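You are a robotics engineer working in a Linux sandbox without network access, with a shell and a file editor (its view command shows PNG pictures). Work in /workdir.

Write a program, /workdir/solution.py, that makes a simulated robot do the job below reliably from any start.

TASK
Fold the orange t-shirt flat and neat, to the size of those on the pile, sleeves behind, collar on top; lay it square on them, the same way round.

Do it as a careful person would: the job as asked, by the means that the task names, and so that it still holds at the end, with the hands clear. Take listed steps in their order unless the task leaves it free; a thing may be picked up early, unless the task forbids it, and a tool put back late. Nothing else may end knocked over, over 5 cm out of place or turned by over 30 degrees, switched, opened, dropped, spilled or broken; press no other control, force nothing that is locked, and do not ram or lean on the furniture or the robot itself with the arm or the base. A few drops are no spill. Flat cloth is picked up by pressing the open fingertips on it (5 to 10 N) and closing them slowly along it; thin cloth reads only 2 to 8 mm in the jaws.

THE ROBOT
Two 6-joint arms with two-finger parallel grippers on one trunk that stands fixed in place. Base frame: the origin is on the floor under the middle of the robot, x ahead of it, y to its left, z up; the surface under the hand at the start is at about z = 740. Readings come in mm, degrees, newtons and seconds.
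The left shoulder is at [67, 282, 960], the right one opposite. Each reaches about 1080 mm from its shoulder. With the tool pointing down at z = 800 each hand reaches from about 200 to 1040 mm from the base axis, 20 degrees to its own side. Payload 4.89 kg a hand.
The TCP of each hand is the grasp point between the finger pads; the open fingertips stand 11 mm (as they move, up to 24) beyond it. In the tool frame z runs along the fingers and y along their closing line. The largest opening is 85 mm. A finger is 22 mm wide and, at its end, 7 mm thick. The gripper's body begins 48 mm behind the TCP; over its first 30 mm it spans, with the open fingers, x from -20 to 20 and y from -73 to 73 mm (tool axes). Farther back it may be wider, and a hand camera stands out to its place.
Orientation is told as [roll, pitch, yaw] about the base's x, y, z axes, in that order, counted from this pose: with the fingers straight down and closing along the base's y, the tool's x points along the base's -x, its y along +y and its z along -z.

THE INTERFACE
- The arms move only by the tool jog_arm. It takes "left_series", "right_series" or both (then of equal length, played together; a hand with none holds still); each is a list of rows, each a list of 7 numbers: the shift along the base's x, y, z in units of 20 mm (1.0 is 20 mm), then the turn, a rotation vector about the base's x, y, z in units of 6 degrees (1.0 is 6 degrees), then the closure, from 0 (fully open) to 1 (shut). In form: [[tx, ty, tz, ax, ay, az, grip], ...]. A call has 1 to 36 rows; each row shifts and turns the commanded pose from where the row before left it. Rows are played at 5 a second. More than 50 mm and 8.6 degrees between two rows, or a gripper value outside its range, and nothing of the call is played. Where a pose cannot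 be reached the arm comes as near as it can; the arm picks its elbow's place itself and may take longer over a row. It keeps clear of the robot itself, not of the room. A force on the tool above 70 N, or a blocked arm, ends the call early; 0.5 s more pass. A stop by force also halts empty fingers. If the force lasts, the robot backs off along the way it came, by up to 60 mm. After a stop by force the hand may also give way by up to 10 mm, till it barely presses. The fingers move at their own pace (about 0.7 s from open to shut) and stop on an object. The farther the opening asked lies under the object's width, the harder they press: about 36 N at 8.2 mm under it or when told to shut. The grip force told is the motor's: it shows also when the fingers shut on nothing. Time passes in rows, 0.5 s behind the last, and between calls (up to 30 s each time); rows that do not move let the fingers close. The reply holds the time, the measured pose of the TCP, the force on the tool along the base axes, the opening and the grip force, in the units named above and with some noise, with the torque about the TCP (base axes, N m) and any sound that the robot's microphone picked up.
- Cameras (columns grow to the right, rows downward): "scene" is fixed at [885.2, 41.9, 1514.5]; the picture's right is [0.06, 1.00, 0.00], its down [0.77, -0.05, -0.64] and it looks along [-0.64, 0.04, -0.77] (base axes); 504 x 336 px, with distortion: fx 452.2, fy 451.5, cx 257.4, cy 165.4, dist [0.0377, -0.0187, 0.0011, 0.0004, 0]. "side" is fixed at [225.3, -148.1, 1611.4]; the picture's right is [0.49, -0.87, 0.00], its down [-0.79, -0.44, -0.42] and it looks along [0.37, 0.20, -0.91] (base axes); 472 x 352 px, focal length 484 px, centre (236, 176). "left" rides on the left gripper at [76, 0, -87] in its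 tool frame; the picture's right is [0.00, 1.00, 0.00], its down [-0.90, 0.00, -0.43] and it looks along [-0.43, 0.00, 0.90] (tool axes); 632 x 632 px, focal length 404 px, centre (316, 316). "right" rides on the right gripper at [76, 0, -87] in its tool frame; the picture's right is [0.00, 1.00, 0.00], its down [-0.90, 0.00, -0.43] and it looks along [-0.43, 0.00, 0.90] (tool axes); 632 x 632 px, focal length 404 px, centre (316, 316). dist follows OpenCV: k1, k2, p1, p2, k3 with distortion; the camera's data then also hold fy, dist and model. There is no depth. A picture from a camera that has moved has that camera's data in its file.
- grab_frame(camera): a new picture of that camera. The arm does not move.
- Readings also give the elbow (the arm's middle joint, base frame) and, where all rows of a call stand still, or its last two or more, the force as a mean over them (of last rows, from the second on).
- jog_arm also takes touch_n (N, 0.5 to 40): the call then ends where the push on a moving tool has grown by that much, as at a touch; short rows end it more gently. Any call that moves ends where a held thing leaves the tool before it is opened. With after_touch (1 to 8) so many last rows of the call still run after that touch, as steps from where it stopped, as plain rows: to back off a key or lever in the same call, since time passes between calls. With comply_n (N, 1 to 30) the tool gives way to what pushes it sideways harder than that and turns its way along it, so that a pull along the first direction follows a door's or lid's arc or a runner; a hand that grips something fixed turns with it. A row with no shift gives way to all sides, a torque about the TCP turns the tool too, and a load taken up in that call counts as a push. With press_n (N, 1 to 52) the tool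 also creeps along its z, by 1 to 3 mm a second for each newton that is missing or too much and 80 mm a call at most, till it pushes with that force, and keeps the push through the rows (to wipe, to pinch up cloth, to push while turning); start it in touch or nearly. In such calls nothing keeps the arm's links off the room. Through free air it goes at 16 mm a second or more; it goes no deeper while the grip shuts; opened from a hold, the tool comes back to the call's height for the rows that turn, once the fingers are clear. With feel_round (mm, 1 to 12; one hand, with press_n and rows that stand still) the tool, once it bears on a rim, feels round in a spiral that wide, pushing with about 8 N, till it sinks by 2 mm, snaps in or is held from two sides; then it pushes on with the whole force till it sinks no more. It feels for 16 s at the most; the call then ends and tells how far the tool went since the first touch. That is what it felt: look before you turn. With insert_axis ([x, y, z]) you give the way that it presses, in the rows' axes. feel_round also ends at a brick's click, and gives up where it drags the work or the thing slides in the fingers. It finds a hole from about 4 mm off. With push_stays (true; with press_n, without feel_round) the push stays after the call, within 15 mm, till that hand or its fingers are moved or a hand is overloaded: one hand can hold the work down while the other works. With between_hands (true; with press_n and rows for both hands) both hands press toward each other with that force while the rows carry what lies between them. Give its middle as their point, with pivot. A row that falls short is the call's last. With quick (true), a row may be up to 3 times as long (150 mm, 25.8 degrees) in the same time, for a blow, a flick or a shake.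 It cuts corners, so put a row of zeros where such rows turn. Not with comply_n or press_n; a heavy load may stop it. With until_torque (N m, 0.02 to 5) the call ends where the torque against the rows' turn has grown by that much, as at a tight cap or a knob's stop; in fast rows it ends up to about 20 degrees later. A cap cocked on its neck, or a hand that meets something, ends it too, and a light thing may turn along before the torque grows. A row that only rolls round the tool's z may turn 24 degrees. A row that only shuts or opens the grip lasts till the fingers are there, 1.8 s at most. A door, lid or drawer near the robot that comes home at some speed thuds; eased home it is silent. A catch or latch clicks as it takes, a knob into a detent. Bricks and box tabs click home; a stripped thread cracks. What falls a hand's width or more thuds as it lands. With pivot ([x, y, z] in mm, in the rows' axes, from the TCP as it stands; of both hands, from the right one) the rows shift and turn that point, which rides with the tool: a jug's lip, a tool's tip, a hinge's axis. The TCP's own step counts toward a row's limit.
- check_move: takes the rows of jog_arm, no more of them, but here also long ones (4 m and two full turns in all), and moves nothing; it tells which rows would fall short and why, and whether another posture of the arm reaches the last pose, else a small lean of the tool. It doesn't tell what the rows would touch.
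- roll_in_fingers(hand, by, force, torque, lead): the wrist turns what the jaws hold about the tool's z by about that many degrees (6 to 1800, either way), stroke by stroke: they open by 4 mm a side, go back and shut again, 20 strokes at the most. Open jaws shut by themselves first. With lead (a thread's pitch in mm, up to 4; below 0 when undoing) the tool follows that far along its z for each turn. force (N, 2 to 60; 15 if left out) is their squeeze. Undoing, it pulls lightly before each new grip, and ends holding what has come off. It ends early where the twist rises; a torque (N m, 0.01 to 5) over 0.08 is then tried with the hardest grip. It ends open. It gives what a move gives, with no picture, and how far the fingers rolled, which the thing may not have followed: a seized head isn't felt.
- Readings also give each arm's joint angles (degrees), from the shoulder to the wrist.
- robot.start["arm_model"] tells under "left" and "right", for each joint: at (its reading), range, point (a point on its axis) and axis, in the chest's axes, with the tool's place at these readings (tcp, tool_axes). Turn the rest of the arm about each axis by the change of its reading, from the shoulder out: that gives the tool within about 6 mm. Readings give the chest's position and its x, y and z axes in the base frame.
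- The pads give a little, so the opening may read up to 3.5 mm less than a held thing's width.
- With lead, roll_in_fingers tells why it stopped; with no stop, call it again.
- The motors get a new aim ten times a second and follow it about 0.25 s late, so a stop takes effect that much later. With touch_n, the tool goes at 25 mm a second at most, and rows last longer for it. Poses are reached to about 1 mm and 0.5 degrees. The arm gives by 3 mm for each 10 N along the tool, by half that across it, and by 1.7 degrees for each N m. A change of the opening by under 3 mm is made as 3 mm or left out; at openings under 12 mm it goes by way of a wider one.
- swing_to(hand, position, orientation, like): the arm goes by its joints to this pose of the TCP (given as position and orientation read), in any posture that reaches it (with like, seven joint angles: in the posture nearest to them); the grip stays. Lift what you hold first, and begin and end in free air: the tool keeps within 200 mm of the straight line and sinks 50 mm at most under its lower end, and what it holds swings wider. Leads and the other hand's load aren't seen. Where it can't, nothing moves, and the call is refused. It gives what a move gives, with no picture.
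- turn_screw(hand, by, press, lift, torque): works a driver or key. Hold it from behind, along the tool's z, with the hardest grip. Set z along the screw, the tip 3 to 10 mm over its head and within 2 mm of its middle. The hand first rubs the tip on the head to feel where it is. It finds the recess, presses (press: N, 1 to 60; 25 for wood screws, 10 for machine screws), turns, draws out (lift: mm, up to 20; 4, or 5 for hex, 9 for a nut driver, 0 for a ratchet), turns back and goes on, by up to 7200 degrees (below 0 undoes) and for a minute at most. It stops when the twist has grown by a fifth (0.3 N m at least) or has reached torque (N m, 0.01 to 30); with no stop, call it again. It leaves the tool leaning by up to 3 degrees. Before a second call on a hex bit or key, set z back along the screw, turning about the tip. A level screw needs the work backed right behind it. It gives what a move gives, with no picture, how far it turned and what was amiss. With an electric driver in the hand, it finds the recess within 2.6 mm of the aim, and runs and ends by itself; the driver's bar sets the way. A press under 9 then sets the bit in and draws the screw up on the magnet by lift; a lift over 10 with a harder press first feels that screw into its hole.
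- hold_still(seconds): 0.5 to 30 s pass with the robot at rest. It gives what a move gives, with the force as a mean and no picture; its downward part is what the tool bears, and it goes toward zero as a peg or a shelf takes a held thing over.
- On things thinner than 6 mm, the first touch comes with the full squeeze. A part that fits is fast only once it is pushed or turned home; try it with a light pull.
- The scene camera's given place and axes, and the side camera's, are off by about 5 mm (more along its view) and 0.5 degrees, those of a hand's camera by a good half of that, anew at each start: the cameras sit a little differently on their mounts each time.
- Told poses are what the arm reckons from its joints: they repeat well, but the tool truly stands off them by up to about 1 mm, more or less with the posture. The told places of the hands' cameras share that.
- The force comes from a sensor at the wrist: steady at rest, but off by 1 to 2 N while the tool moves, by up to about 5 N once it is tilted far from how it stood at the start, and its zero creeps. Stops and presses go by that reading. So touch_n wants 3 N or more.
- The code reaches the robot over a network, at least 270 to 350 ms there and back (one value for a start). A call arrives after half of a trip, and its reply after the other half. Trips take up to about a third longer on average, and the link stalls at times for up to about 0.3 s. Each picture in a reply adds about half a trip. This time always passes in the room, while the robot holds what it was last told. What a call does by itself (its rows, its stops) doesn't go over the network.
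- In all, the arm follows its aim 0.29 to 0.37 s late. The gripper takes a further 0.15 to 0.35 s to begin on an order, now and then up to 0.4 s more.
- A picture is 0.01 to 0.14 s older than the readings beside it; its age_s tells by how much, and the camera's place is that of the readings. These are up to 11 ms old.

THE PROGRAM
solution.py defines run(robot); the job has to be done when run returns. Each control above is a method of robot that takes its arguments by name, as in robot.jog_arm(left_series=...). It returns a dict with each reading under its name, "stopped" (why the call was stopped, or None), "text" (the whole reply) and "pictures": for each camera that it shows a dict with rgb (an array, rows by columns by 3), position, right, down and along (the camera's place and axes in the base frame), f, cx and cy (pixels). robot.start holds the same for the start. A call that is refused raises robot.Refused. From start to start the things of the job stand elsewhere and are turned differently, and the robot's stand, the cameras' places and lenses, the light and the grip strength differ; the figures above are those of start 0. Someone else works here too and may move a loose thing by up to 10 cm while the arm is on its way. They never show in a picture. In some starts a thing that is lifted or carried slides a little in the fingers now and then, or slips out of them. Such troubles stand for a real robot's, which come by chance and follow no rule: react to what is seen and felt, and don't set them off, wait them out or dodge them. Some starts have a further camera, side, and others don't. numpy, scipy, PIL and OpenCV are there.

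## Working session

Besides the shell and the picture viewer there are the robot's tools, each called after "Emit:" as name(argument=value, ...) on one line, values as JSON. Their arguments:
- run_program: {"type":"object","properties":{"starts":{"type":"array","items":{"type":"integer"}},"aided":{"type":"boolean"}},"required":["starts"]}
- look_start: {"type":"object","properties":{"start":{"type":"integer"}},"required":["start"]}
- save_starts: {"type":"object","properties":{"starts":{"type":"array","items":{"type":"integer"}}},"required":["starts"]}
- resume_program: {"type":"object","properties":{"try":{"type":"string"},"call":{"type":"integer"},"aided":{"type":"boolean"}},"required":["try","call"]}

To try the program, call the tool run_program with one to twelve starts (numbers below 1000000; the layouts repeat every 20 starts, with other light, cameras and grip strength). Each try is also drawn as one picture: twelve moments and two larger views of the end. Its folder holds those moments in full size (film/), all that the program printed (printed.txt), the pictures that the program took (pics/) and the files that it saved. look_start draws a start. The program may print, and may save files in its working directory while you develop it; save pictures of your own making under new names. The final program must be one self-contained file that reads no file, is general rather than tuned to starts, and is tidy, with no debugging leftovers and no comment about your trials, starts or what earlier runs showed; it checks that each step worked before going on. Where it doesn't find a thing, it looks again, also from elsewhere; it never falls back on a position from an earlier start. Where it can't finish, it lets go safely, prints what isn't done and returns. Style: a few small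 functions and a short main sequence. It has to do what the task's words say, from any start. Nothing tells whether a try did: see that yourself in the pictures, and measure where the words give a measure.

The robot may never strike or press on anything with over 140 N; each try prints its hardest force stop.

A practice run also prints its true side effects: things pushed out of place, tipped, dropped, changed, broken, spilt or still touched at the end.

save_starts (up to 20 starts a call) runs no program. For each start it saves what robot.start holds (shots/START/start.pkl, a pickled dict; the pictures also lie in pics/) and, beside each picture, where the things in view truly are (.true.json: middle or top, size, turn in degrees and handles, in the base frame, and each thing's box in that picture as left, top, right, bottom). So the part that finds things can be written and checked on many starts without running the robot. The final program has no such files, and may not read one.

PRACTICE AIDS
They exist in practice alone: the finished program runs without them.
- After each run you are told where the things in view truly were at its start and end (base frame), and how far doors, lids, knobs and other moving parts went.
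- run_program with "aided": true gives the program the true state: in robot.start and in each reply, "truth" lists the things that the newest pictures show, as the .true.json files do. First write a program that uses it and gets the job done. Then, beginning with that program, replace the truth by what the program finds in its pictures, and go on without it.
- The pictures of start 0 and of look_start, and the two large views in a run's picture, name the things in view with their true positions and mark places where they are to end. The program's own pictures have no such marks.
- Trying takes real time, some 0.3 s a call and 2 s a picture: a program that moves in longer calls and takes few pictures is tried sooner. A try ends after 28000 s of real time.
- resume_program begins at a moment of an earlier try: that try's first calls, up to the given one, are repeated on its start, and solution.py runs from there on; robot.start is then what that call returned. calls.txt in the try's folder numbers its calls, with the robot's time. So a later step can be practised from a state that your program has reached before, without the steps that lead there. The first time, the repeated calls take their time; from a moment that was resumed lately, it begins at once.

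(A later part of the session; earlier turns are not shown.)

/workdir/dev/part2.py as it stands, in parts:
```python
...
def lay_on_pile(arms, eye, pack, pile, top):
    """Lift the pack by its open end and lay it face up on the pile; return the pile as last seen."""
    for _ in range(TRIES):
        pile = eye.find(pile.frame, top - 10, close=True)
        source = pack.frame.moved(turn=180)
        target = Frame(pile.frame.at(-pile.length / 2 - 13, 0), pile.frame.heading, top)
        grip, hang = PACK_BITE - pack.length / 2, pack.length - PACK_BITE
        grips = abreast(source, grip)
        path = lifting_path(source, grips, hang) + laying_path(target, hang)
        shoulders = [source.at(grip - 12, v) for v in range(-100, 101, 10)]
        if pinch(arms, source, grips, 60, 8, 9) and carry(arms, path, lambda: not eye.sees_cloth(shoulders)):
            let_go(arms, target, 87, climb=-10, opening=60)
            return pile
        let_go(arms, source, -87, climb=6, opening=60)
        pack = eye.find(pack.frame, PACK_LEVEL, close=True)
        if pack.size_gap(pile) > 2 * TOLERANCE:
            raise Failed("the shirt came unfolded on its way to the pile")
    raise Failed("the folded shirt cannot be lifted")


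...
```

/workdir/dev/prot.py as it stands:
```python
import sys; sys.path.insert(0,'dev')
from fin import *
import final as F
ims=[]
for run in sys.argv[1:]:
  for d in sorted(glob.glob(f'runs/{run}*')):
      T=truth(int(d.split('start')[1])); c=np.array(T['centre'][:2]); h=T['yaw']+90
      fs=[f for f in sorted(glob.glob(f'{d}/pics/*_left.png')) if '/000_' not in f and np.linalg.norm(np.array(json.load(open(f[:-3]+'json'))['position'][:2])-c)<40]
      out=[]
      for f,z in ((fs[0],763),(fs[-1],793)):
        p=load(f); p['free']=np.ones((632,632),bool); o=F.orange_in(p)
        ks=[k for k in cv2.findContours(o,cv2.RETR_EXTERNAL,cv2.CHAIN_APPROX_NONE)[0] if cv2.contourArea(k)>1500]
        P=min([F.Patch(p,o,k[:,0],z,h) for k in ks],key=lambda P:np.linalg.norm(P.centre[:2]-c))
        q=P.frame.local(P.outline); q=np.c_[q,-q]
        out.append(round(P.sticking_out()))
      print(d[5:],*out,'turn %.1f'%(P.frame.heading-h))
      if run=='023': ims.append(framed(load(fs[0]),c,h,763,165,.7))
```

Emit:
run_program(starts=[100,101,102,103,107,108,110,111,113,117,118,119])

```text
start 100: the program ran to its end; ended at 301 s after 95 calls; force stops 0; side effects: none; picture: runs/038_start100/film.png
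truly, at the start (base frame, mm): orange t-shirt middle [514.0, 40.0, 742.0], its own corners (two of the hem, then the upper outer ends) [[264.0, -155.0, 742.0], [245.0, 209.0, 743.0], [626.0, 321.0, 743.0], [655.0, -227.0, 743.0]], the middle of its top edge [738.0, 52.0, 742.0], 100% lying open; player knob middle [660.0, -300.0, 748.0], turned -90.0 degrees; player knob middle [590.0, -305.0, 748.0], turned -90.0 degrees; motor pulley middle [570.0, -365.0, 748.0], turned -90.0 degrees; small platter middle [705.0, -435.0, 746.0], turned -80.0 degrees; idler wheel middle [565.0, -427.0, 746.0], turned -90.0 degrees; folded orange t-shirt middle [380.0, 397.0, 771.0], turned -89.0 degrees; folded orange t-shirt middle [388.0, 401.0, 750.0], turned -92.0 degrees
truly, at the end (base frame, mm): orange t-shirt middle [372.0, 396.0, 793.0], its own corners (two of the hem, then the upper outer ends) [[490.0, 436.0, 792.0], [494.0, 355.0, 795.0], [391.0, 440.0, 795.0], [360.0, 352.0, 804.0]], the middle of its top edge [482.0, 397.0, 787.0], 26% lying open; folded orange t-shirt middle [380.0, 397.0, 771.0], turned -89.0 degrees; player knob middle [590.0, -305.0, 748.0], turned -90.0 degrees; folded orange t-shirt middle [388.0, 401.0, 750.0], turned -92.0 degrees; motor pulley middle [570.0, -365.0, 748.0], turned -90.0 degrees; idler wheel middle [565.0, -427.0, 746.0], turned -90.0 degrees; player knob middle [660.0, -300.0, 748.0], turned -90.0 degrees; single adapter middle [560.0, -500.0, 746.0], turned -90.0 degrees; small platter middle [705.0, -435.0, 746.0], turned -80.0 degrees

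start 101: the program ran to its end; ended at 321 s after 102 calls; force stops 0; side effects: none; picture: runs/038_start101/film.png
truly, at the start (base frame, mm): orange t-shirt middle [564.0, 140.0, 742.0], its own corners (two of the hem, then the upper outer ends) [[314.0, -55.0, 742.0], [295.0, 309.0, 743.0], [676.0, 421.0, 743.0], [705.0, -127.0, 743.0]], the middle of its top edge [788.0, 152.0, 742.0], 100% lying open; folded orange t-shirt middle [408.0, 487.0, 771.0], turned -90.0 degrees; folded orange t-shirt middle [417.0, 490.0, 750.0], turned -93.0 degrees; player knob middle [640.0, -205.0, 748.0], turned -90.0 degrees; player knob middle [710.0, -200.0, 748.0], turned -90.0 degrees; motor pulley middle [620.0, -265.0, 748.0], turned -90.0 degrees; idler wheel middle [615.0, -327.0, 746.0], turned -90.0 degrees
truly, at the end (base frame, mm): orange t-shirt middle [410.0, 484.0, 792.0], its own corners (two of the hem, then the upper outer ends) [[526.0, 523.0, 793.0], [532.0, 431.0, 794.0], [435.0, 529.0, 790.0], [414.0, 437.0, 802.0]], the middle of its top edge [523.0, 483.0, 789.0], 28% lying open; motor pulley middle [620.0, -265.0, 748.0], turned -90.0 degrees; idler wheel middle [615.0, -327.0, 746.0], turned -90.0 degrees; player knob middle [640.0, -205.0, 748.0], turned -90.0 degrees; folded orange t-shirt middle [408.0, 487.0, 771.0], turned -90.0 degrees; single adapter middle [610.0, -400.0, 746.0], turned -90.0 degrees; folded orange t-shirt middle [417.0, 490.0, 750.0], turned -93.0 degrees; player knob middle [710.0, -200.0, 748.0], turned -90.0 degrees; small platter middle [755.0, -335.0, 746.0], turned -80.0 degrees

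start 102: the program ran to its end; ended at 307 s after 95 calls; force stops 0; side effects: none; picture: runs/038_start102/film.png
truly, at the start (base frame, mm): orange t-shirt middle [514.0, 41.0, 742.0], its own corners (two of the hem, then the upper outer ends) [[264.0, -155.0, 742.0], [245.0, 209.0, 743.0], [626.0, 322.0, 743.0], [655.0, -227.0, 743.0]], the middle of its top edge [738.0, 52.0, 742.0], 100% lying open; player knob middle [660.0, -300.0, 748.0], turned -90.0 degrees; player knob middle [590.0, -305.0, 748.0], turned -90.0 degrees; motor pulley middle [570.0, -365.0, 748.0], turned -90.0 degrees; small platter middle [705.0, -435.0, 746.0], turned -80.0 degrees; idler wheel middle [565.0, -427.0, 746.0], turned -90.0 degrees; folded orange t-shirt middle [428.0, 423.0, 771.0], turned -87.0 degrees; single adapter middle [560.0, -500.0, 746.0], turned -90.0 degrees; folded orange t-shirt middle [438.0, 429.0, 750.0], turned -90.0 degrees
truly, at the end (base frame, mm): orange t-shirt middle [417.0, 425.0, 793.0], its own corners (two of the hem, then the upper outer ends) [[536.0, 464.0, 795.0], [544.0, 379.0, 792.0], [440.0, 466.0, 789.0], [400.0, 388.0, 798.0]], the middle of its top edge [524.0, 431.0, 787.0], 29% lying open; folded orange t-shirt middle [428.0, 423.0, 771.0], turned -87.0 degrees; player knob middle [590.0, -305.0, 748.0], turned -90.0 degrees; motor pulley middle [570.0, -365.0, 748.0], turned -90.0 degrees; folded orange t-shirt middle [438.0, 429.0, 750.0], turned -90.0 degrees; idler wheel middle [565.0, -427.0, 746.0], turned -90.0 degrees; player knob middle [660.0, -300.0, 748.0], turned -90.0 degrees; single adapter middle [560.0, -500.0, 746.0], turned -90.0 degrees; small platter middle [705.0, -435.0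, 746.0], turned -80.0 degrees

start 103: the program ran to its end; ended at 302 s after 95 calls; force stops 0; side effects: none; picture: runs/038_start103/film.png
truly, at the start (base frame, mm): orange t-shirt middle [514.0, 41.0, 742.0], its own corners (two of the hem, then the upper outer ends) [[264.0, -155.0, 742.0], [245.0, 209.0, 743.0], [626.0, 322.0, 743.0], [655.0, -227.0, 743.0]], the middle of its top edge [738.0, 52.0, 742.0], 100% lying open; folded orange t-shirt middle [395.0, 400.0, 771.0], turned -88.0 degrees; player knob middle [590.0, -305.0, 748.0], turned -90.0 degrees; folded orange t-shirt middle [403.0, 405.0, 750.0], turned -91.0 degrees; player knob middle [660.0, -300.0, 748.0], turned -90.0 degrees; motor pulley middle [570.0, -365.0, 748.0], turned -90.0 degrees; idler wheel middle [565.0, -427.0, 746.0], turned -90.0 degrees; small platter middle [705.0, -435.0, 746.0], turned -80.0 degrees; single adapter middle [560.0, -500.0, 746.0], turned -90.0 degrees
truly, at the end (base frame, mm): orange t-shirt middle [388.0, 401.0, 793.0], its own corners (two of the hem, then the upper outer ends) [[507.0, 443.0, 791.0], [514.0, 353.0, 792.0], [416.0, 441.0, 788.0], [374.0, 364.0, 804.0]], the middle of its top edge [499.0, 406.0, 787.0], 28% lying open; folded orange t-shirt middle [395.0, 400.0, 771.0], turned -88.0 degrees; player knob middle [590.0, -305.0, 748.0], turned -90.0 degrees; folded orange t-shirt middle [403.0, 405.0, 750.0], turned -91.0 degrees; motor pulley middle [570.0, -365.0, 748.0], turned -90.0 degrees; idler wheel middle [565.0, -427.0, 746.0], turned -90.0 degrees; player knob middle [660.0, -300.0, 748.0], turned -90.0 degrees; single adapter middle [560.0, -500.0, 746.0], turned -90.0 degrees; small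 platter middle [705.0, -435.0, 746.0], turned -80.0 degrees

start 107: the program ran to its end; ended at 309 s after 95 calls; force stops 0; side effects: none; picture: runs/038_start107/film.png
truly, at the start (base frame, mm): orange t-shirt middle [514.0, 41.0, 742.0], its own corners (two of the hem, then the upper outer ends) [[264.0, -155.0, 742.0], [245.0, 209.0, 743.0], [626.0, 322.0, 743.0], [655.0, -227.0, 743.0]], the middle of its top edge [738.0, 52.0, 742.0], 100% lying open; player knob middle [590.0, -305.0, 748.0], turned -90.0 degrees; player knob middle [660.0, -300.0, 748.0], turned -90.0 degrees; motor pulley middle [570.0, -365.0, 748.0], turned -90.0 degrees; small platter middle [705.0, -435.0, 746.0], turned -80.0 degrees; folded orange t-shirt middle [400.0, 406.0, 771.0], turned -85.0 degrees; folded orange t-shirt middle [412.0, 414.0, 750.0], turned -88.0 degrees
truly, at the end (base frame, mm): orange t-shirt middle [387.0, 406.0, 793.0], its own corners (two of the hem, then the upper outer ends) [[500.0, 451.0, 798.0], [514.0, 369.0, 793.0], [405.0, 445.0, 788.0], [377.0, 368.0, 794.0]], the middle of its top edge [495.0, 418.0, 787.0], 28% lying open; folded orange t-shirt middle [400.0, 406.0, 771.0], turned -85.0 degrees; player knob middle [590.0, -305.0, 748.0], turned -90.0 degrees; folded orange t-shirt middle [412.0, 414.0, 750.0], turned -88.0 degrees; motor pulley middle [570.0, -365.0, 748.0], turned -90.0 degrees; idler wheel middle [565.0, -427.0, 746.0], turned -90.0 degrees; player knob middle [660.0, -300.0, 748.0], turned -90.0 degrees; single adapter middle [560.0, -500.0, 746.0], turned -90.0 degrees; small platter middle [705.0, -435.0, 746.0], turned -80.0 degrees

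start 108: the program ran to its end; ended at 306 s after 95 calls; force stops 0; side effects: none; picture: runs/038_start108/film.png
truly, at the start (base frame, mm): orange t-shirt middle [514.0, 40.0, 742.0], its own corners (two of the hem, then the upper outer ends) [[264.0, -155.0, 742.0], [245.0, 209.0, 743.0], [626.0, 321.0, 743.0], [655.0, -227.0, 743.0]], the middle of its top edge [738.0, 52.0, 742.0], 100% lying open; player knob middle [590.0, -305.0, 748.0], turned -90.0 degrees; player knob middle [660.0, -300.0, 748.0], turned -90.0 degrees; motor pulley middle [570.0, -365.0, 748.0], turned -90.0 degrees; folded orange t-shirt middle [373.0, 404.0, 771.0], turned -87.0 degrees; folded orange t-shirt middle [383.0, 411.0, 750.0], turned -89.0 degrees; idler wheel middle [565.0, -427.0, 746.0], turned -90.0 degrees; small platter middle [705.0, -435.0, 746.0], turned -80.0 degrees; single adapter middle [560.0, -500.0, 746.0], turned -90.0 degrees
truly, at the end (base frame, mm): orange t-shirt middle [365.0, 405.0, 792.0], its own corners (two of the hem, then the upper outer ends) [[482.0, 456.0, 795.0], [491.0, 371.0, 796.0], [385.0, 452.0, 793.0], [367.0, 364.0, 796.0]], the middle of its top edge [474.0, 409.0, 787.0], 28% lying open; folded orange t-shirt middle [373.0, 404.0, 771.0], turned -87.0 degrees; player knob middle [590.0, -305.0, 748.0], turned -90.0 degrees; motor pulley middle [570.0, -365.0, 748.0], turned -90.0 degrees; folded orange t-shirt middle [383.0, 411.0, 750.0], turned -89.0 degrees; idler wheel middle [565.0, -427.0, 746.0], turned -90.0 degrees; player knob middle [660.0, -300.0, 748.0], turned -90.0 degrees; single adapter middle [560.0, -500.0, 746.0], turned -90.0 degrees; small platter middle [705.0, -435.0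, 746.0], turned -80.0 degrees

start 110: the program ran to its end; ended at 304 s after 95 calls; force stops 0; side effects: none; picture: runs/038_start110/film.png
truly, at the start (base frame, mm): orange t-shirt middle [514.0, 41.0, 742.0], its own corners (two of the hem, then the upper outer ends) [[264.0, -155.0, 742.0], [245.0, 209.0, 743.0], [626.0, 322.0, 743.0], [655.0, -227.0, 743.0]], the middle of its top edge [738.0, 52.0, 742.0], 100% lying open; player knob middle [590.0, -305.0, 748.0], turned -90.0 degrees; player knob middle [660.0, -300.0, 748.0], turned -90.0 degrees; motor pulley middle [570.0, -365.0, 748.0], turned -90.0 degrees; idler wheel middle [565.0, -427.0, 746.0], turned -90.0 degrees; folded orange t-shirt middle [379.0, 394.0, 771.0], turned -85.0 degrees; small platter middle [705.0, -435.0, 746.0], turned -80.0 degrees; folded orange t-shirt middle [391.0, 401.0, 750.0], turned -88.0 degrees; single adapter middle [560.0, -500.0, 746.0], turned -90.0 degrees
truly, at the end (base frame, mm): orange t-shirt middle [378.0, 391.0, 793.0], its own corners (two of the hem, then the upper outer ends) [[491.0, 439.0, 792.0], [506.0, 355.0, 795.0], [396.0, 437.0, 790.0], [377.0, 350.0, 801.0]], the middle of its top edge [484.0, 406.0, 788.0], 28% lying open; folded orange t-shirt middle [379.0, 394.0, 771.0], turned -85.0 degrees; player knob middle [590.0, -305.0, 748.0], turned -90.0 degrees; folded orange t-shirt middle [391.0, 401.0, 750.0], turned -88.0 degrees; motor pulley middle [570.0, -365.0, 748.0], turned -90.0 degrees; idler wheel middle [565.0, -427.0, 746.0], turned -90.0 degrees; player knob middle [660.0, -300.0, 748.0], turned -90.0 degrees; single adapter middle [560.0, -500.0, 746.0], turned -90.0 degrees; small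 platter middle [705.0, -435.0, 746.0], turned -80.0 degrees

start 111: the program ran to its end; ended at 300 s after 95 calls; force stops 0; side effects: none; picture: runs/038_start111/film.png
truly, at the start (base frame, mm): orange t-shirt middle [514.0, 40.0, 742.0], its own corners (two of the hem, then the upper outer ends) [[264.0, -155.0, 742.0], [245.0, 209.0, 743.0], [626.0, 321.0, 743.0], [655.0, -227.0, 743.0]], the middle of its top edge [738.0, 52.0, 742.0], 100% lying open; player knob middle [590.0, -305.0, 748.0], turned -90.0 degrees; player knob middle [660.0, -300.0, 748.0], turned -90.0 degrees; motor pulley middle [570.0, -365.0, 748.0], turned -90.0 degrees; folded orange t-shirt middle [381.0, 402.0, 771.0], turned -81.0 degrees; folded orange t-shirt middle [393.0, 414.0, 750.0], turned -84.0 degrees; idler wheel middle [565.0, -427.0, 746.0], turned -90.0 degrees; small platter middle [705.0, -435.0, 746.0], turned -80.0 degrees
truly, at the end (base frame, mm): orange t-shirt middle [370.0, 402.0, 793.0], its own corners (two of the hem, then the upper outer ends) [[479.0, 453.0, 791.0], [497.0, 365.0, 792.0], [386.0, 441.0, 787.0], [351.0, 369.0, 794.0]], the middle of its top edge [480.0, 418.0, 787.0], 28% lying open; folded orange t-shirt middle [381.0, 402.0, 771.0], turned -81.0 degrees; player knob middle [590.0, -305.0, 748.0], turned -90.0 degrees; folded orange t-shirt middle [393.0, 414.0, 750.0], turned -84.0 degrees; motor pulley middle [570.0, -365.0, 748.0], turned -90.0 degrees; idler wheel middle [565.0, -427.0, 746.0], turned -90.0 degrees; player knob middle [660.0, -300.0, 748.0], turned -90.0 degrees; single adapter middle [560.0, -500.0, 746.0], turned -90.0 degrees; small platter middle [705.0, -435.0, 746.0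], turned -80.0 degrees

start 113: the program ran to its end; ended at 323 s after 103 calls; force stops 0; side effects: none; picture: runs/038_start113/film.png
truly, at the start (base frame, mm): orange t-shirt middle [514.0, 90.0, 742.0], its own corners (two of the hem, then the upper outer ends) [[264.0, -105.0, 742.0], [245.0, 259.0, 743.0], [626.0, 371.0, 743.0], [655.0, -177.0, 743.0]], the middle of its top edge [738.0, 102.0, 742.0], 100% lying open; player knob middle [590.0, -255.0, 748.0], turned -90.0 degrees; player knob middle [660.0, -250.0, 748.0], turned -90.0 degrees; motor pulley middle [570.0, -315.0, 748.0], turned -90.0 degrees; folded orange t-shirt middle [365.0, 470.0, 771.0], turned -87.0 degrees; idler wheel middle [565.0, -377.0, 746.0], turned -90.0 degrees; folded orange t-shirt middle [375.0, 476.0, 750.0], turned -90.0 degrees; small platter middle [705.0, -385.0, 746.0], turned -80.0 degrees
truly, at the end (base frame, mm): orange t-shirt middle [363.0, 466.0, 792.0], its own corners (two of the hem, then the upper outer ends) [[477.0, 520.0, 790.0], [494.0, 440.0, 800.0], [376.0, 527.0, 791.0], [367.0, 421.0, 796.0]], the middle of its top edge [468.0, 473.0, 787.0], 28% lying open; motor pulley middle [570.0, -315.0, 748.0], turned -90.0 degrees; player knob middle [590.0, -255.0, 748.0], turned -90.0 degrees; idler wheel middle [565.0, -377.0, 746.0], turned -90.0 degrees; folded orange t-shirt middle [365.0, 470.0, 771.0], turned -87.0 degrees; player knob middle [660.0, -250.0, 748.0], turned -90.0 degrees; single adapter middle [560.0, -450.0, 746.0], turned -90.0 degrees; folded orange t-shirt middle [375.0, 476.0, 750.0], turned -90.0 degrees; small platter middle [705.0, -385.0, 746.0], turned -80.0 degrees

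start 117: the program ran to its end; ended at 301 s after 95 calls; force stops 0; side effects: none; picture: runs/038_start117/film.png
truly, at the start (base frame, mm): orange t-shirt middle [514.0, 40.0, 742.0], its own corners (two of the hem, then the upper outer ends) [[264.0, -155.0, 742.0], [245.0, 209.0, 743.0], [626.0, 321.0, 743.0], [655.0, -227.0, 743.0]], the middle of its top edge [738.0, 52.0, 742.0], 100% lying open; player knob middle [660.0, -300.0, 748.0], turned -90.0 degrees; player knob middle [590.0, -305.0, 748.0], turned -90.0 degrees; motor pulley middle [570.0, -365.0, 748.0], turned -90.0 degrees; small platter middle [705.0, -435.0, 746.0], turned -80.0 degrees; folded orange t-shirt middle [360.0, 410.0, 771.0], turned -91.0 degrees; idler wheel middle [565.0, -427.0, 746.0], turned -90.0 degrees; folded orange t-shirt middle [369.0, 413.0, 750.0], turned -93.0 degrees
truly, at the end (base frame, mm): orange t-shirt middle [356.0, 410.0, 793.0], its own corners (two of the hem, then the upper outer ends) [[470.0, 445.0, 799.0], [475.0, 376.0, 799.0], [381.0, 455.0, 789.0], [354.0, 375.0, 795.0]], the middle of its top edge [462.0, 409.0, 792.0], 28% lying open; folded orange t-shirt middle [360.0, 410.0, 771.0], turned -91.0 degrees; player knob middle [590.0, -305.0, 748.0], turned -90.0 degrees; motor pulley middle [570.0, -365.0, 748.0], turned -90.0 degrees; folded orange t-shirt middle [369.0, 413.0, 750.0], turned -93.0 degrees; idler wheel middle [565.0, -427.0, 746.0], turned -90.0 degrees; player knob middle [660.0, -300.0, 748.0], turned -90.0 degrees; single adapter middle [560.0, -500.0, 746.0], turned -90.0 degrees; small platter middle [705.0, -435.0, 746.0], turned -80.0 degrees

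start 118: the program ran to its end; ended at 343 s after 108 calls; force stops 0; side effects: none; picture: runs/038_start118/film.png
truly, at the start (base frame, mm): orange t-shirt middle [564.0, 40.0, 742.0], its own corners (two of the hem, then the upper outer ends) [[314.0, -155.0, 742.0], [295.0, 209.0, 743.0], [676.0, 321.0, 743.0], [705.0, -227.0, 743.0]], the middle of its top edge [788.0, 52.0, 742.0], 100% lying open; folded orange t-shirt middle [430.0, 402.0, 771.0], turned -89.0 degrees; folded orange t-shirt middle [439.0, 407.0, 750.0], turned -91.0 degrees; player knob middle [640.0, -305.0, 748.0], turned -90.0 degrees; player knob middle [710.0, -300.0, 748.0], turned -90.0 degrees; motor pulley middle [620.0, -365.0, 748.0], turned -90.0 degrees; idler wheel middle [615.0, -427.0, 746.0], turned -90.0 degrees; small platter middle [755.0, -435.0, 746.0], turned -80.0 degrees
truly, at the end (base frame, mm): orange t-shirt middle [427.0, 400.0, 792.0], its own corners (two of the hem, then the upper outer ends) [[548.0, 450.0, 795.0], [556.0, 359.0, 791.0], [454.0, 441.0, 790.0], [409.0, 359.0, 796.0]], the middle of its top edge [536.0, 413.0, 788.0], 28% lying open; folded orange t-shirt middle [430.0, 402.0, 771.0], turned -89.0 degrees; folded orange t-shirt middle [439.0, 407.0, 750.0], turned -91.0 degrees; player knob middle [640.0, -305.0, 748.0], turned -90.0 degrees; motor pulley middle [620.0, -365.0, 748.0], turned -90.0 degrees; idler wheel middle [615.0, -427.0, 746.0], turned -90.0 degrees; player knob middle [710.0, -300.0, 748.0], turned -90.0 degrees; single adapter middle [610.0, -500.0, 746.0], turned -90.0 degrees; small platter middle [755.0, -435.0, 746.0], turned -80.0 degrees

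start 119: the program ran to its end; ended at 296 s after 95 calls; force stops 0; side effects: none; picture: runs/038_start119/film.png
truly, at the start (base frame, mm): orange t-shirt middle [514.0, 40.0, 742.0], its own corners (two of the hem, then the upper outer ends) [[264.0, -155.0, 742.0], [245.0, 209.0, 743.0], [626.0, 321.0, 743.0], [655.0, -227.0, 743.0]], the middle of its top edge [738.0, 52.0, 742.0], 100% lying open; folded orange t-shirt middle [392.0, 405.0, 771.0], turned -85.0 degrees; folded orange t-shirt middle [405.0, 414.0, 750.0], turned -87.0 degrees; player knob middle [590.0, -305.0, 748.0], turned -90.0 degrees; player knob middle [660.0, -300.0, 748.0], turned -90.0 degrees; motor pulley middle [570.0, -365.0, 748.0], turned -90.0 degrees; idler wheel middle [565.0, -427.0, 746.0], turned -90.0 degrees; small platter middle [705.0, -435.0, 746.0], turned -80.0 degrees
truly, at the end (base frame, mm): orange t-shirt middle [386.0, 406.0, 793.0], its own corners (two of the hem, then the upper outer ends) [[496.0, 450.0, 799.0], [512.0, 362.0, 794.0], [404.0, 448.0, 787.0], [379.0, 362.0, 799.0]], the middle of its top edge [497.0, 426.0, 787.0], 28% lying open; folded orange t-shirt middle [392.0, 405.0, 771.0], turned -85.0 degrees; player knob middle [590.0, -305.0, 748.0], turned -90.0 degrees; folded orange t-shirt middle [405.0, 414.0, 750.0], turned -87.0 degrees; motor pulley middle [570.0, -365.0, 748.0], turned -90.0 degrees; idler wheel middle [565.0, -427.0, 746.0], turned -90.0 degrees; player knob middle [660.0, -300.0, 748.0], turned -90.0 degrees; single adapter middle [560.0, -500.0, 746.0], turned -90.0 degrees; small platter middle [705.0, -435.0, 746.0], turned -80.0 degrees
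```

```bash
cd /workdir; python3 dev/fin.py 038 4 0.9; python3 dev/prot.py 038
```

```text
038_start100 size 242 x 218 edges beyond pile: fold -6 collar 4 right 0 left 3
038_start101 size 247 x 218 edges beyond pile: fold -10 collar 12 right 3 left -0
038_start102 size 243 x 222 edges beyond pile: fold -1 collar -0 right 1 left 6
038_start103 size 244 x 221 edges beyond pile: fold -3 collar 2 right 1 left 5
038_start107 size 247 x 221 edges beyond pile: fold 2 collar 1 right 1 left 5
038_start108 size 242 x 221 edges beyond pile: fold -4 collar 2 right 1 left 4
038_start110 size 248 x 220 edges beyond pile: fold -6 collar 10 right 4 left 1
038_start111 size 243 x 224 edges beyond pile: fold -1 collar -0 right 2 left 7
038_start113 size 243 x 214 edges beyond pile: fold -9 collar 8 right 5 left -6
038_start117 size 243 x 225 edges beyond pile: fold -5 collar 4 right 6 left 4
038_start118 size 249 x 220 edges beyond pile: fold -5 collar 11 right 6 left -1
038_start119 size 248 x 223 edges beyond pile: fold -4 collar 8 right 5 left 4
038_start100 5 13 turn -1.2
038_start101 5 10 turn 0.8
038_start102 5 11 turn -2.0
038_start103 5 6 turn -1.8
038_start107 5 5 turn -1.5
038_start108 5 7 turn -0.2
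038_start110 5 10 turn 0.5
038_start111 5 10 turn -0.5
038_start113 5 5 turn 0.8
038_start117 5 6 turn 1.2
038_start118 5 8 turn 1.5
038_start119 6 11 turn 0.0
```

View /workdir/pics/m.png

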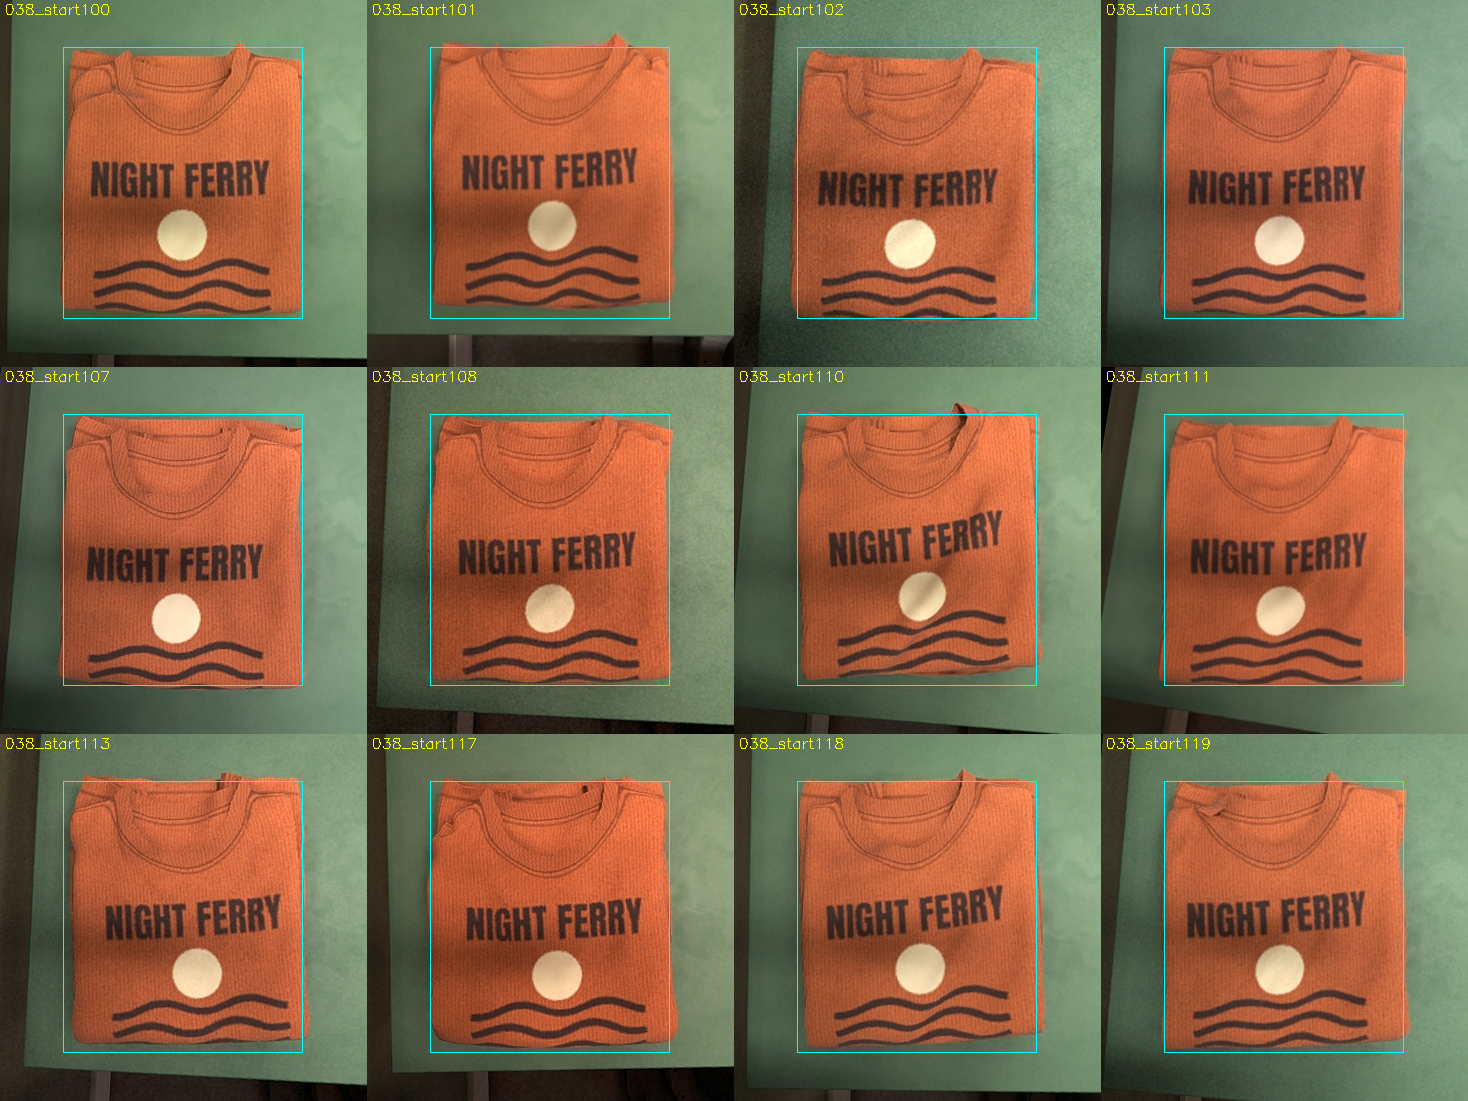

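```bash
cd /workdir; sed -i 's/let_go(arms, target, 87, climb=-10, opening=60)/let_go(arms, target, 87, climb=-5, opening=60)/' dev/part2.py; cat dev/main.py dev/part2.py > dev/final.py; cp dev/final.py solution.py; diff dev/final_031.py solution.py; grep -n -i -E "open\(|log\(|truth|debug|start ?[0-9]|print" solution.py
```

```text
501c501
<         target = Frame(pile.frame.at(-pile.length / 2 - 10, 0), pile.frame.heading, top)
---
>         target = Frame(pile.frame.at(-pile.length / 2 - 13, 0), pile.frame.heading, top)
507c507
<             let_go(arms, target, 87, climb=-4, opening=60)
---
>             let_go(arms, target, 87, climb=-5, opening=60)
193:        printed = np.argwhere(cv2.fillPoly(np.zeros_like(orange), [pixels], 1) > orange)[:, ::-1]
194:        has_motif = len(printed) > 0.015 * cv2.contourArea(pixels)
195:        self.motif = onto_level(picture, printed, level).mean(axis=0) if has_motif else None
544:        print("Not done:", failure)
```

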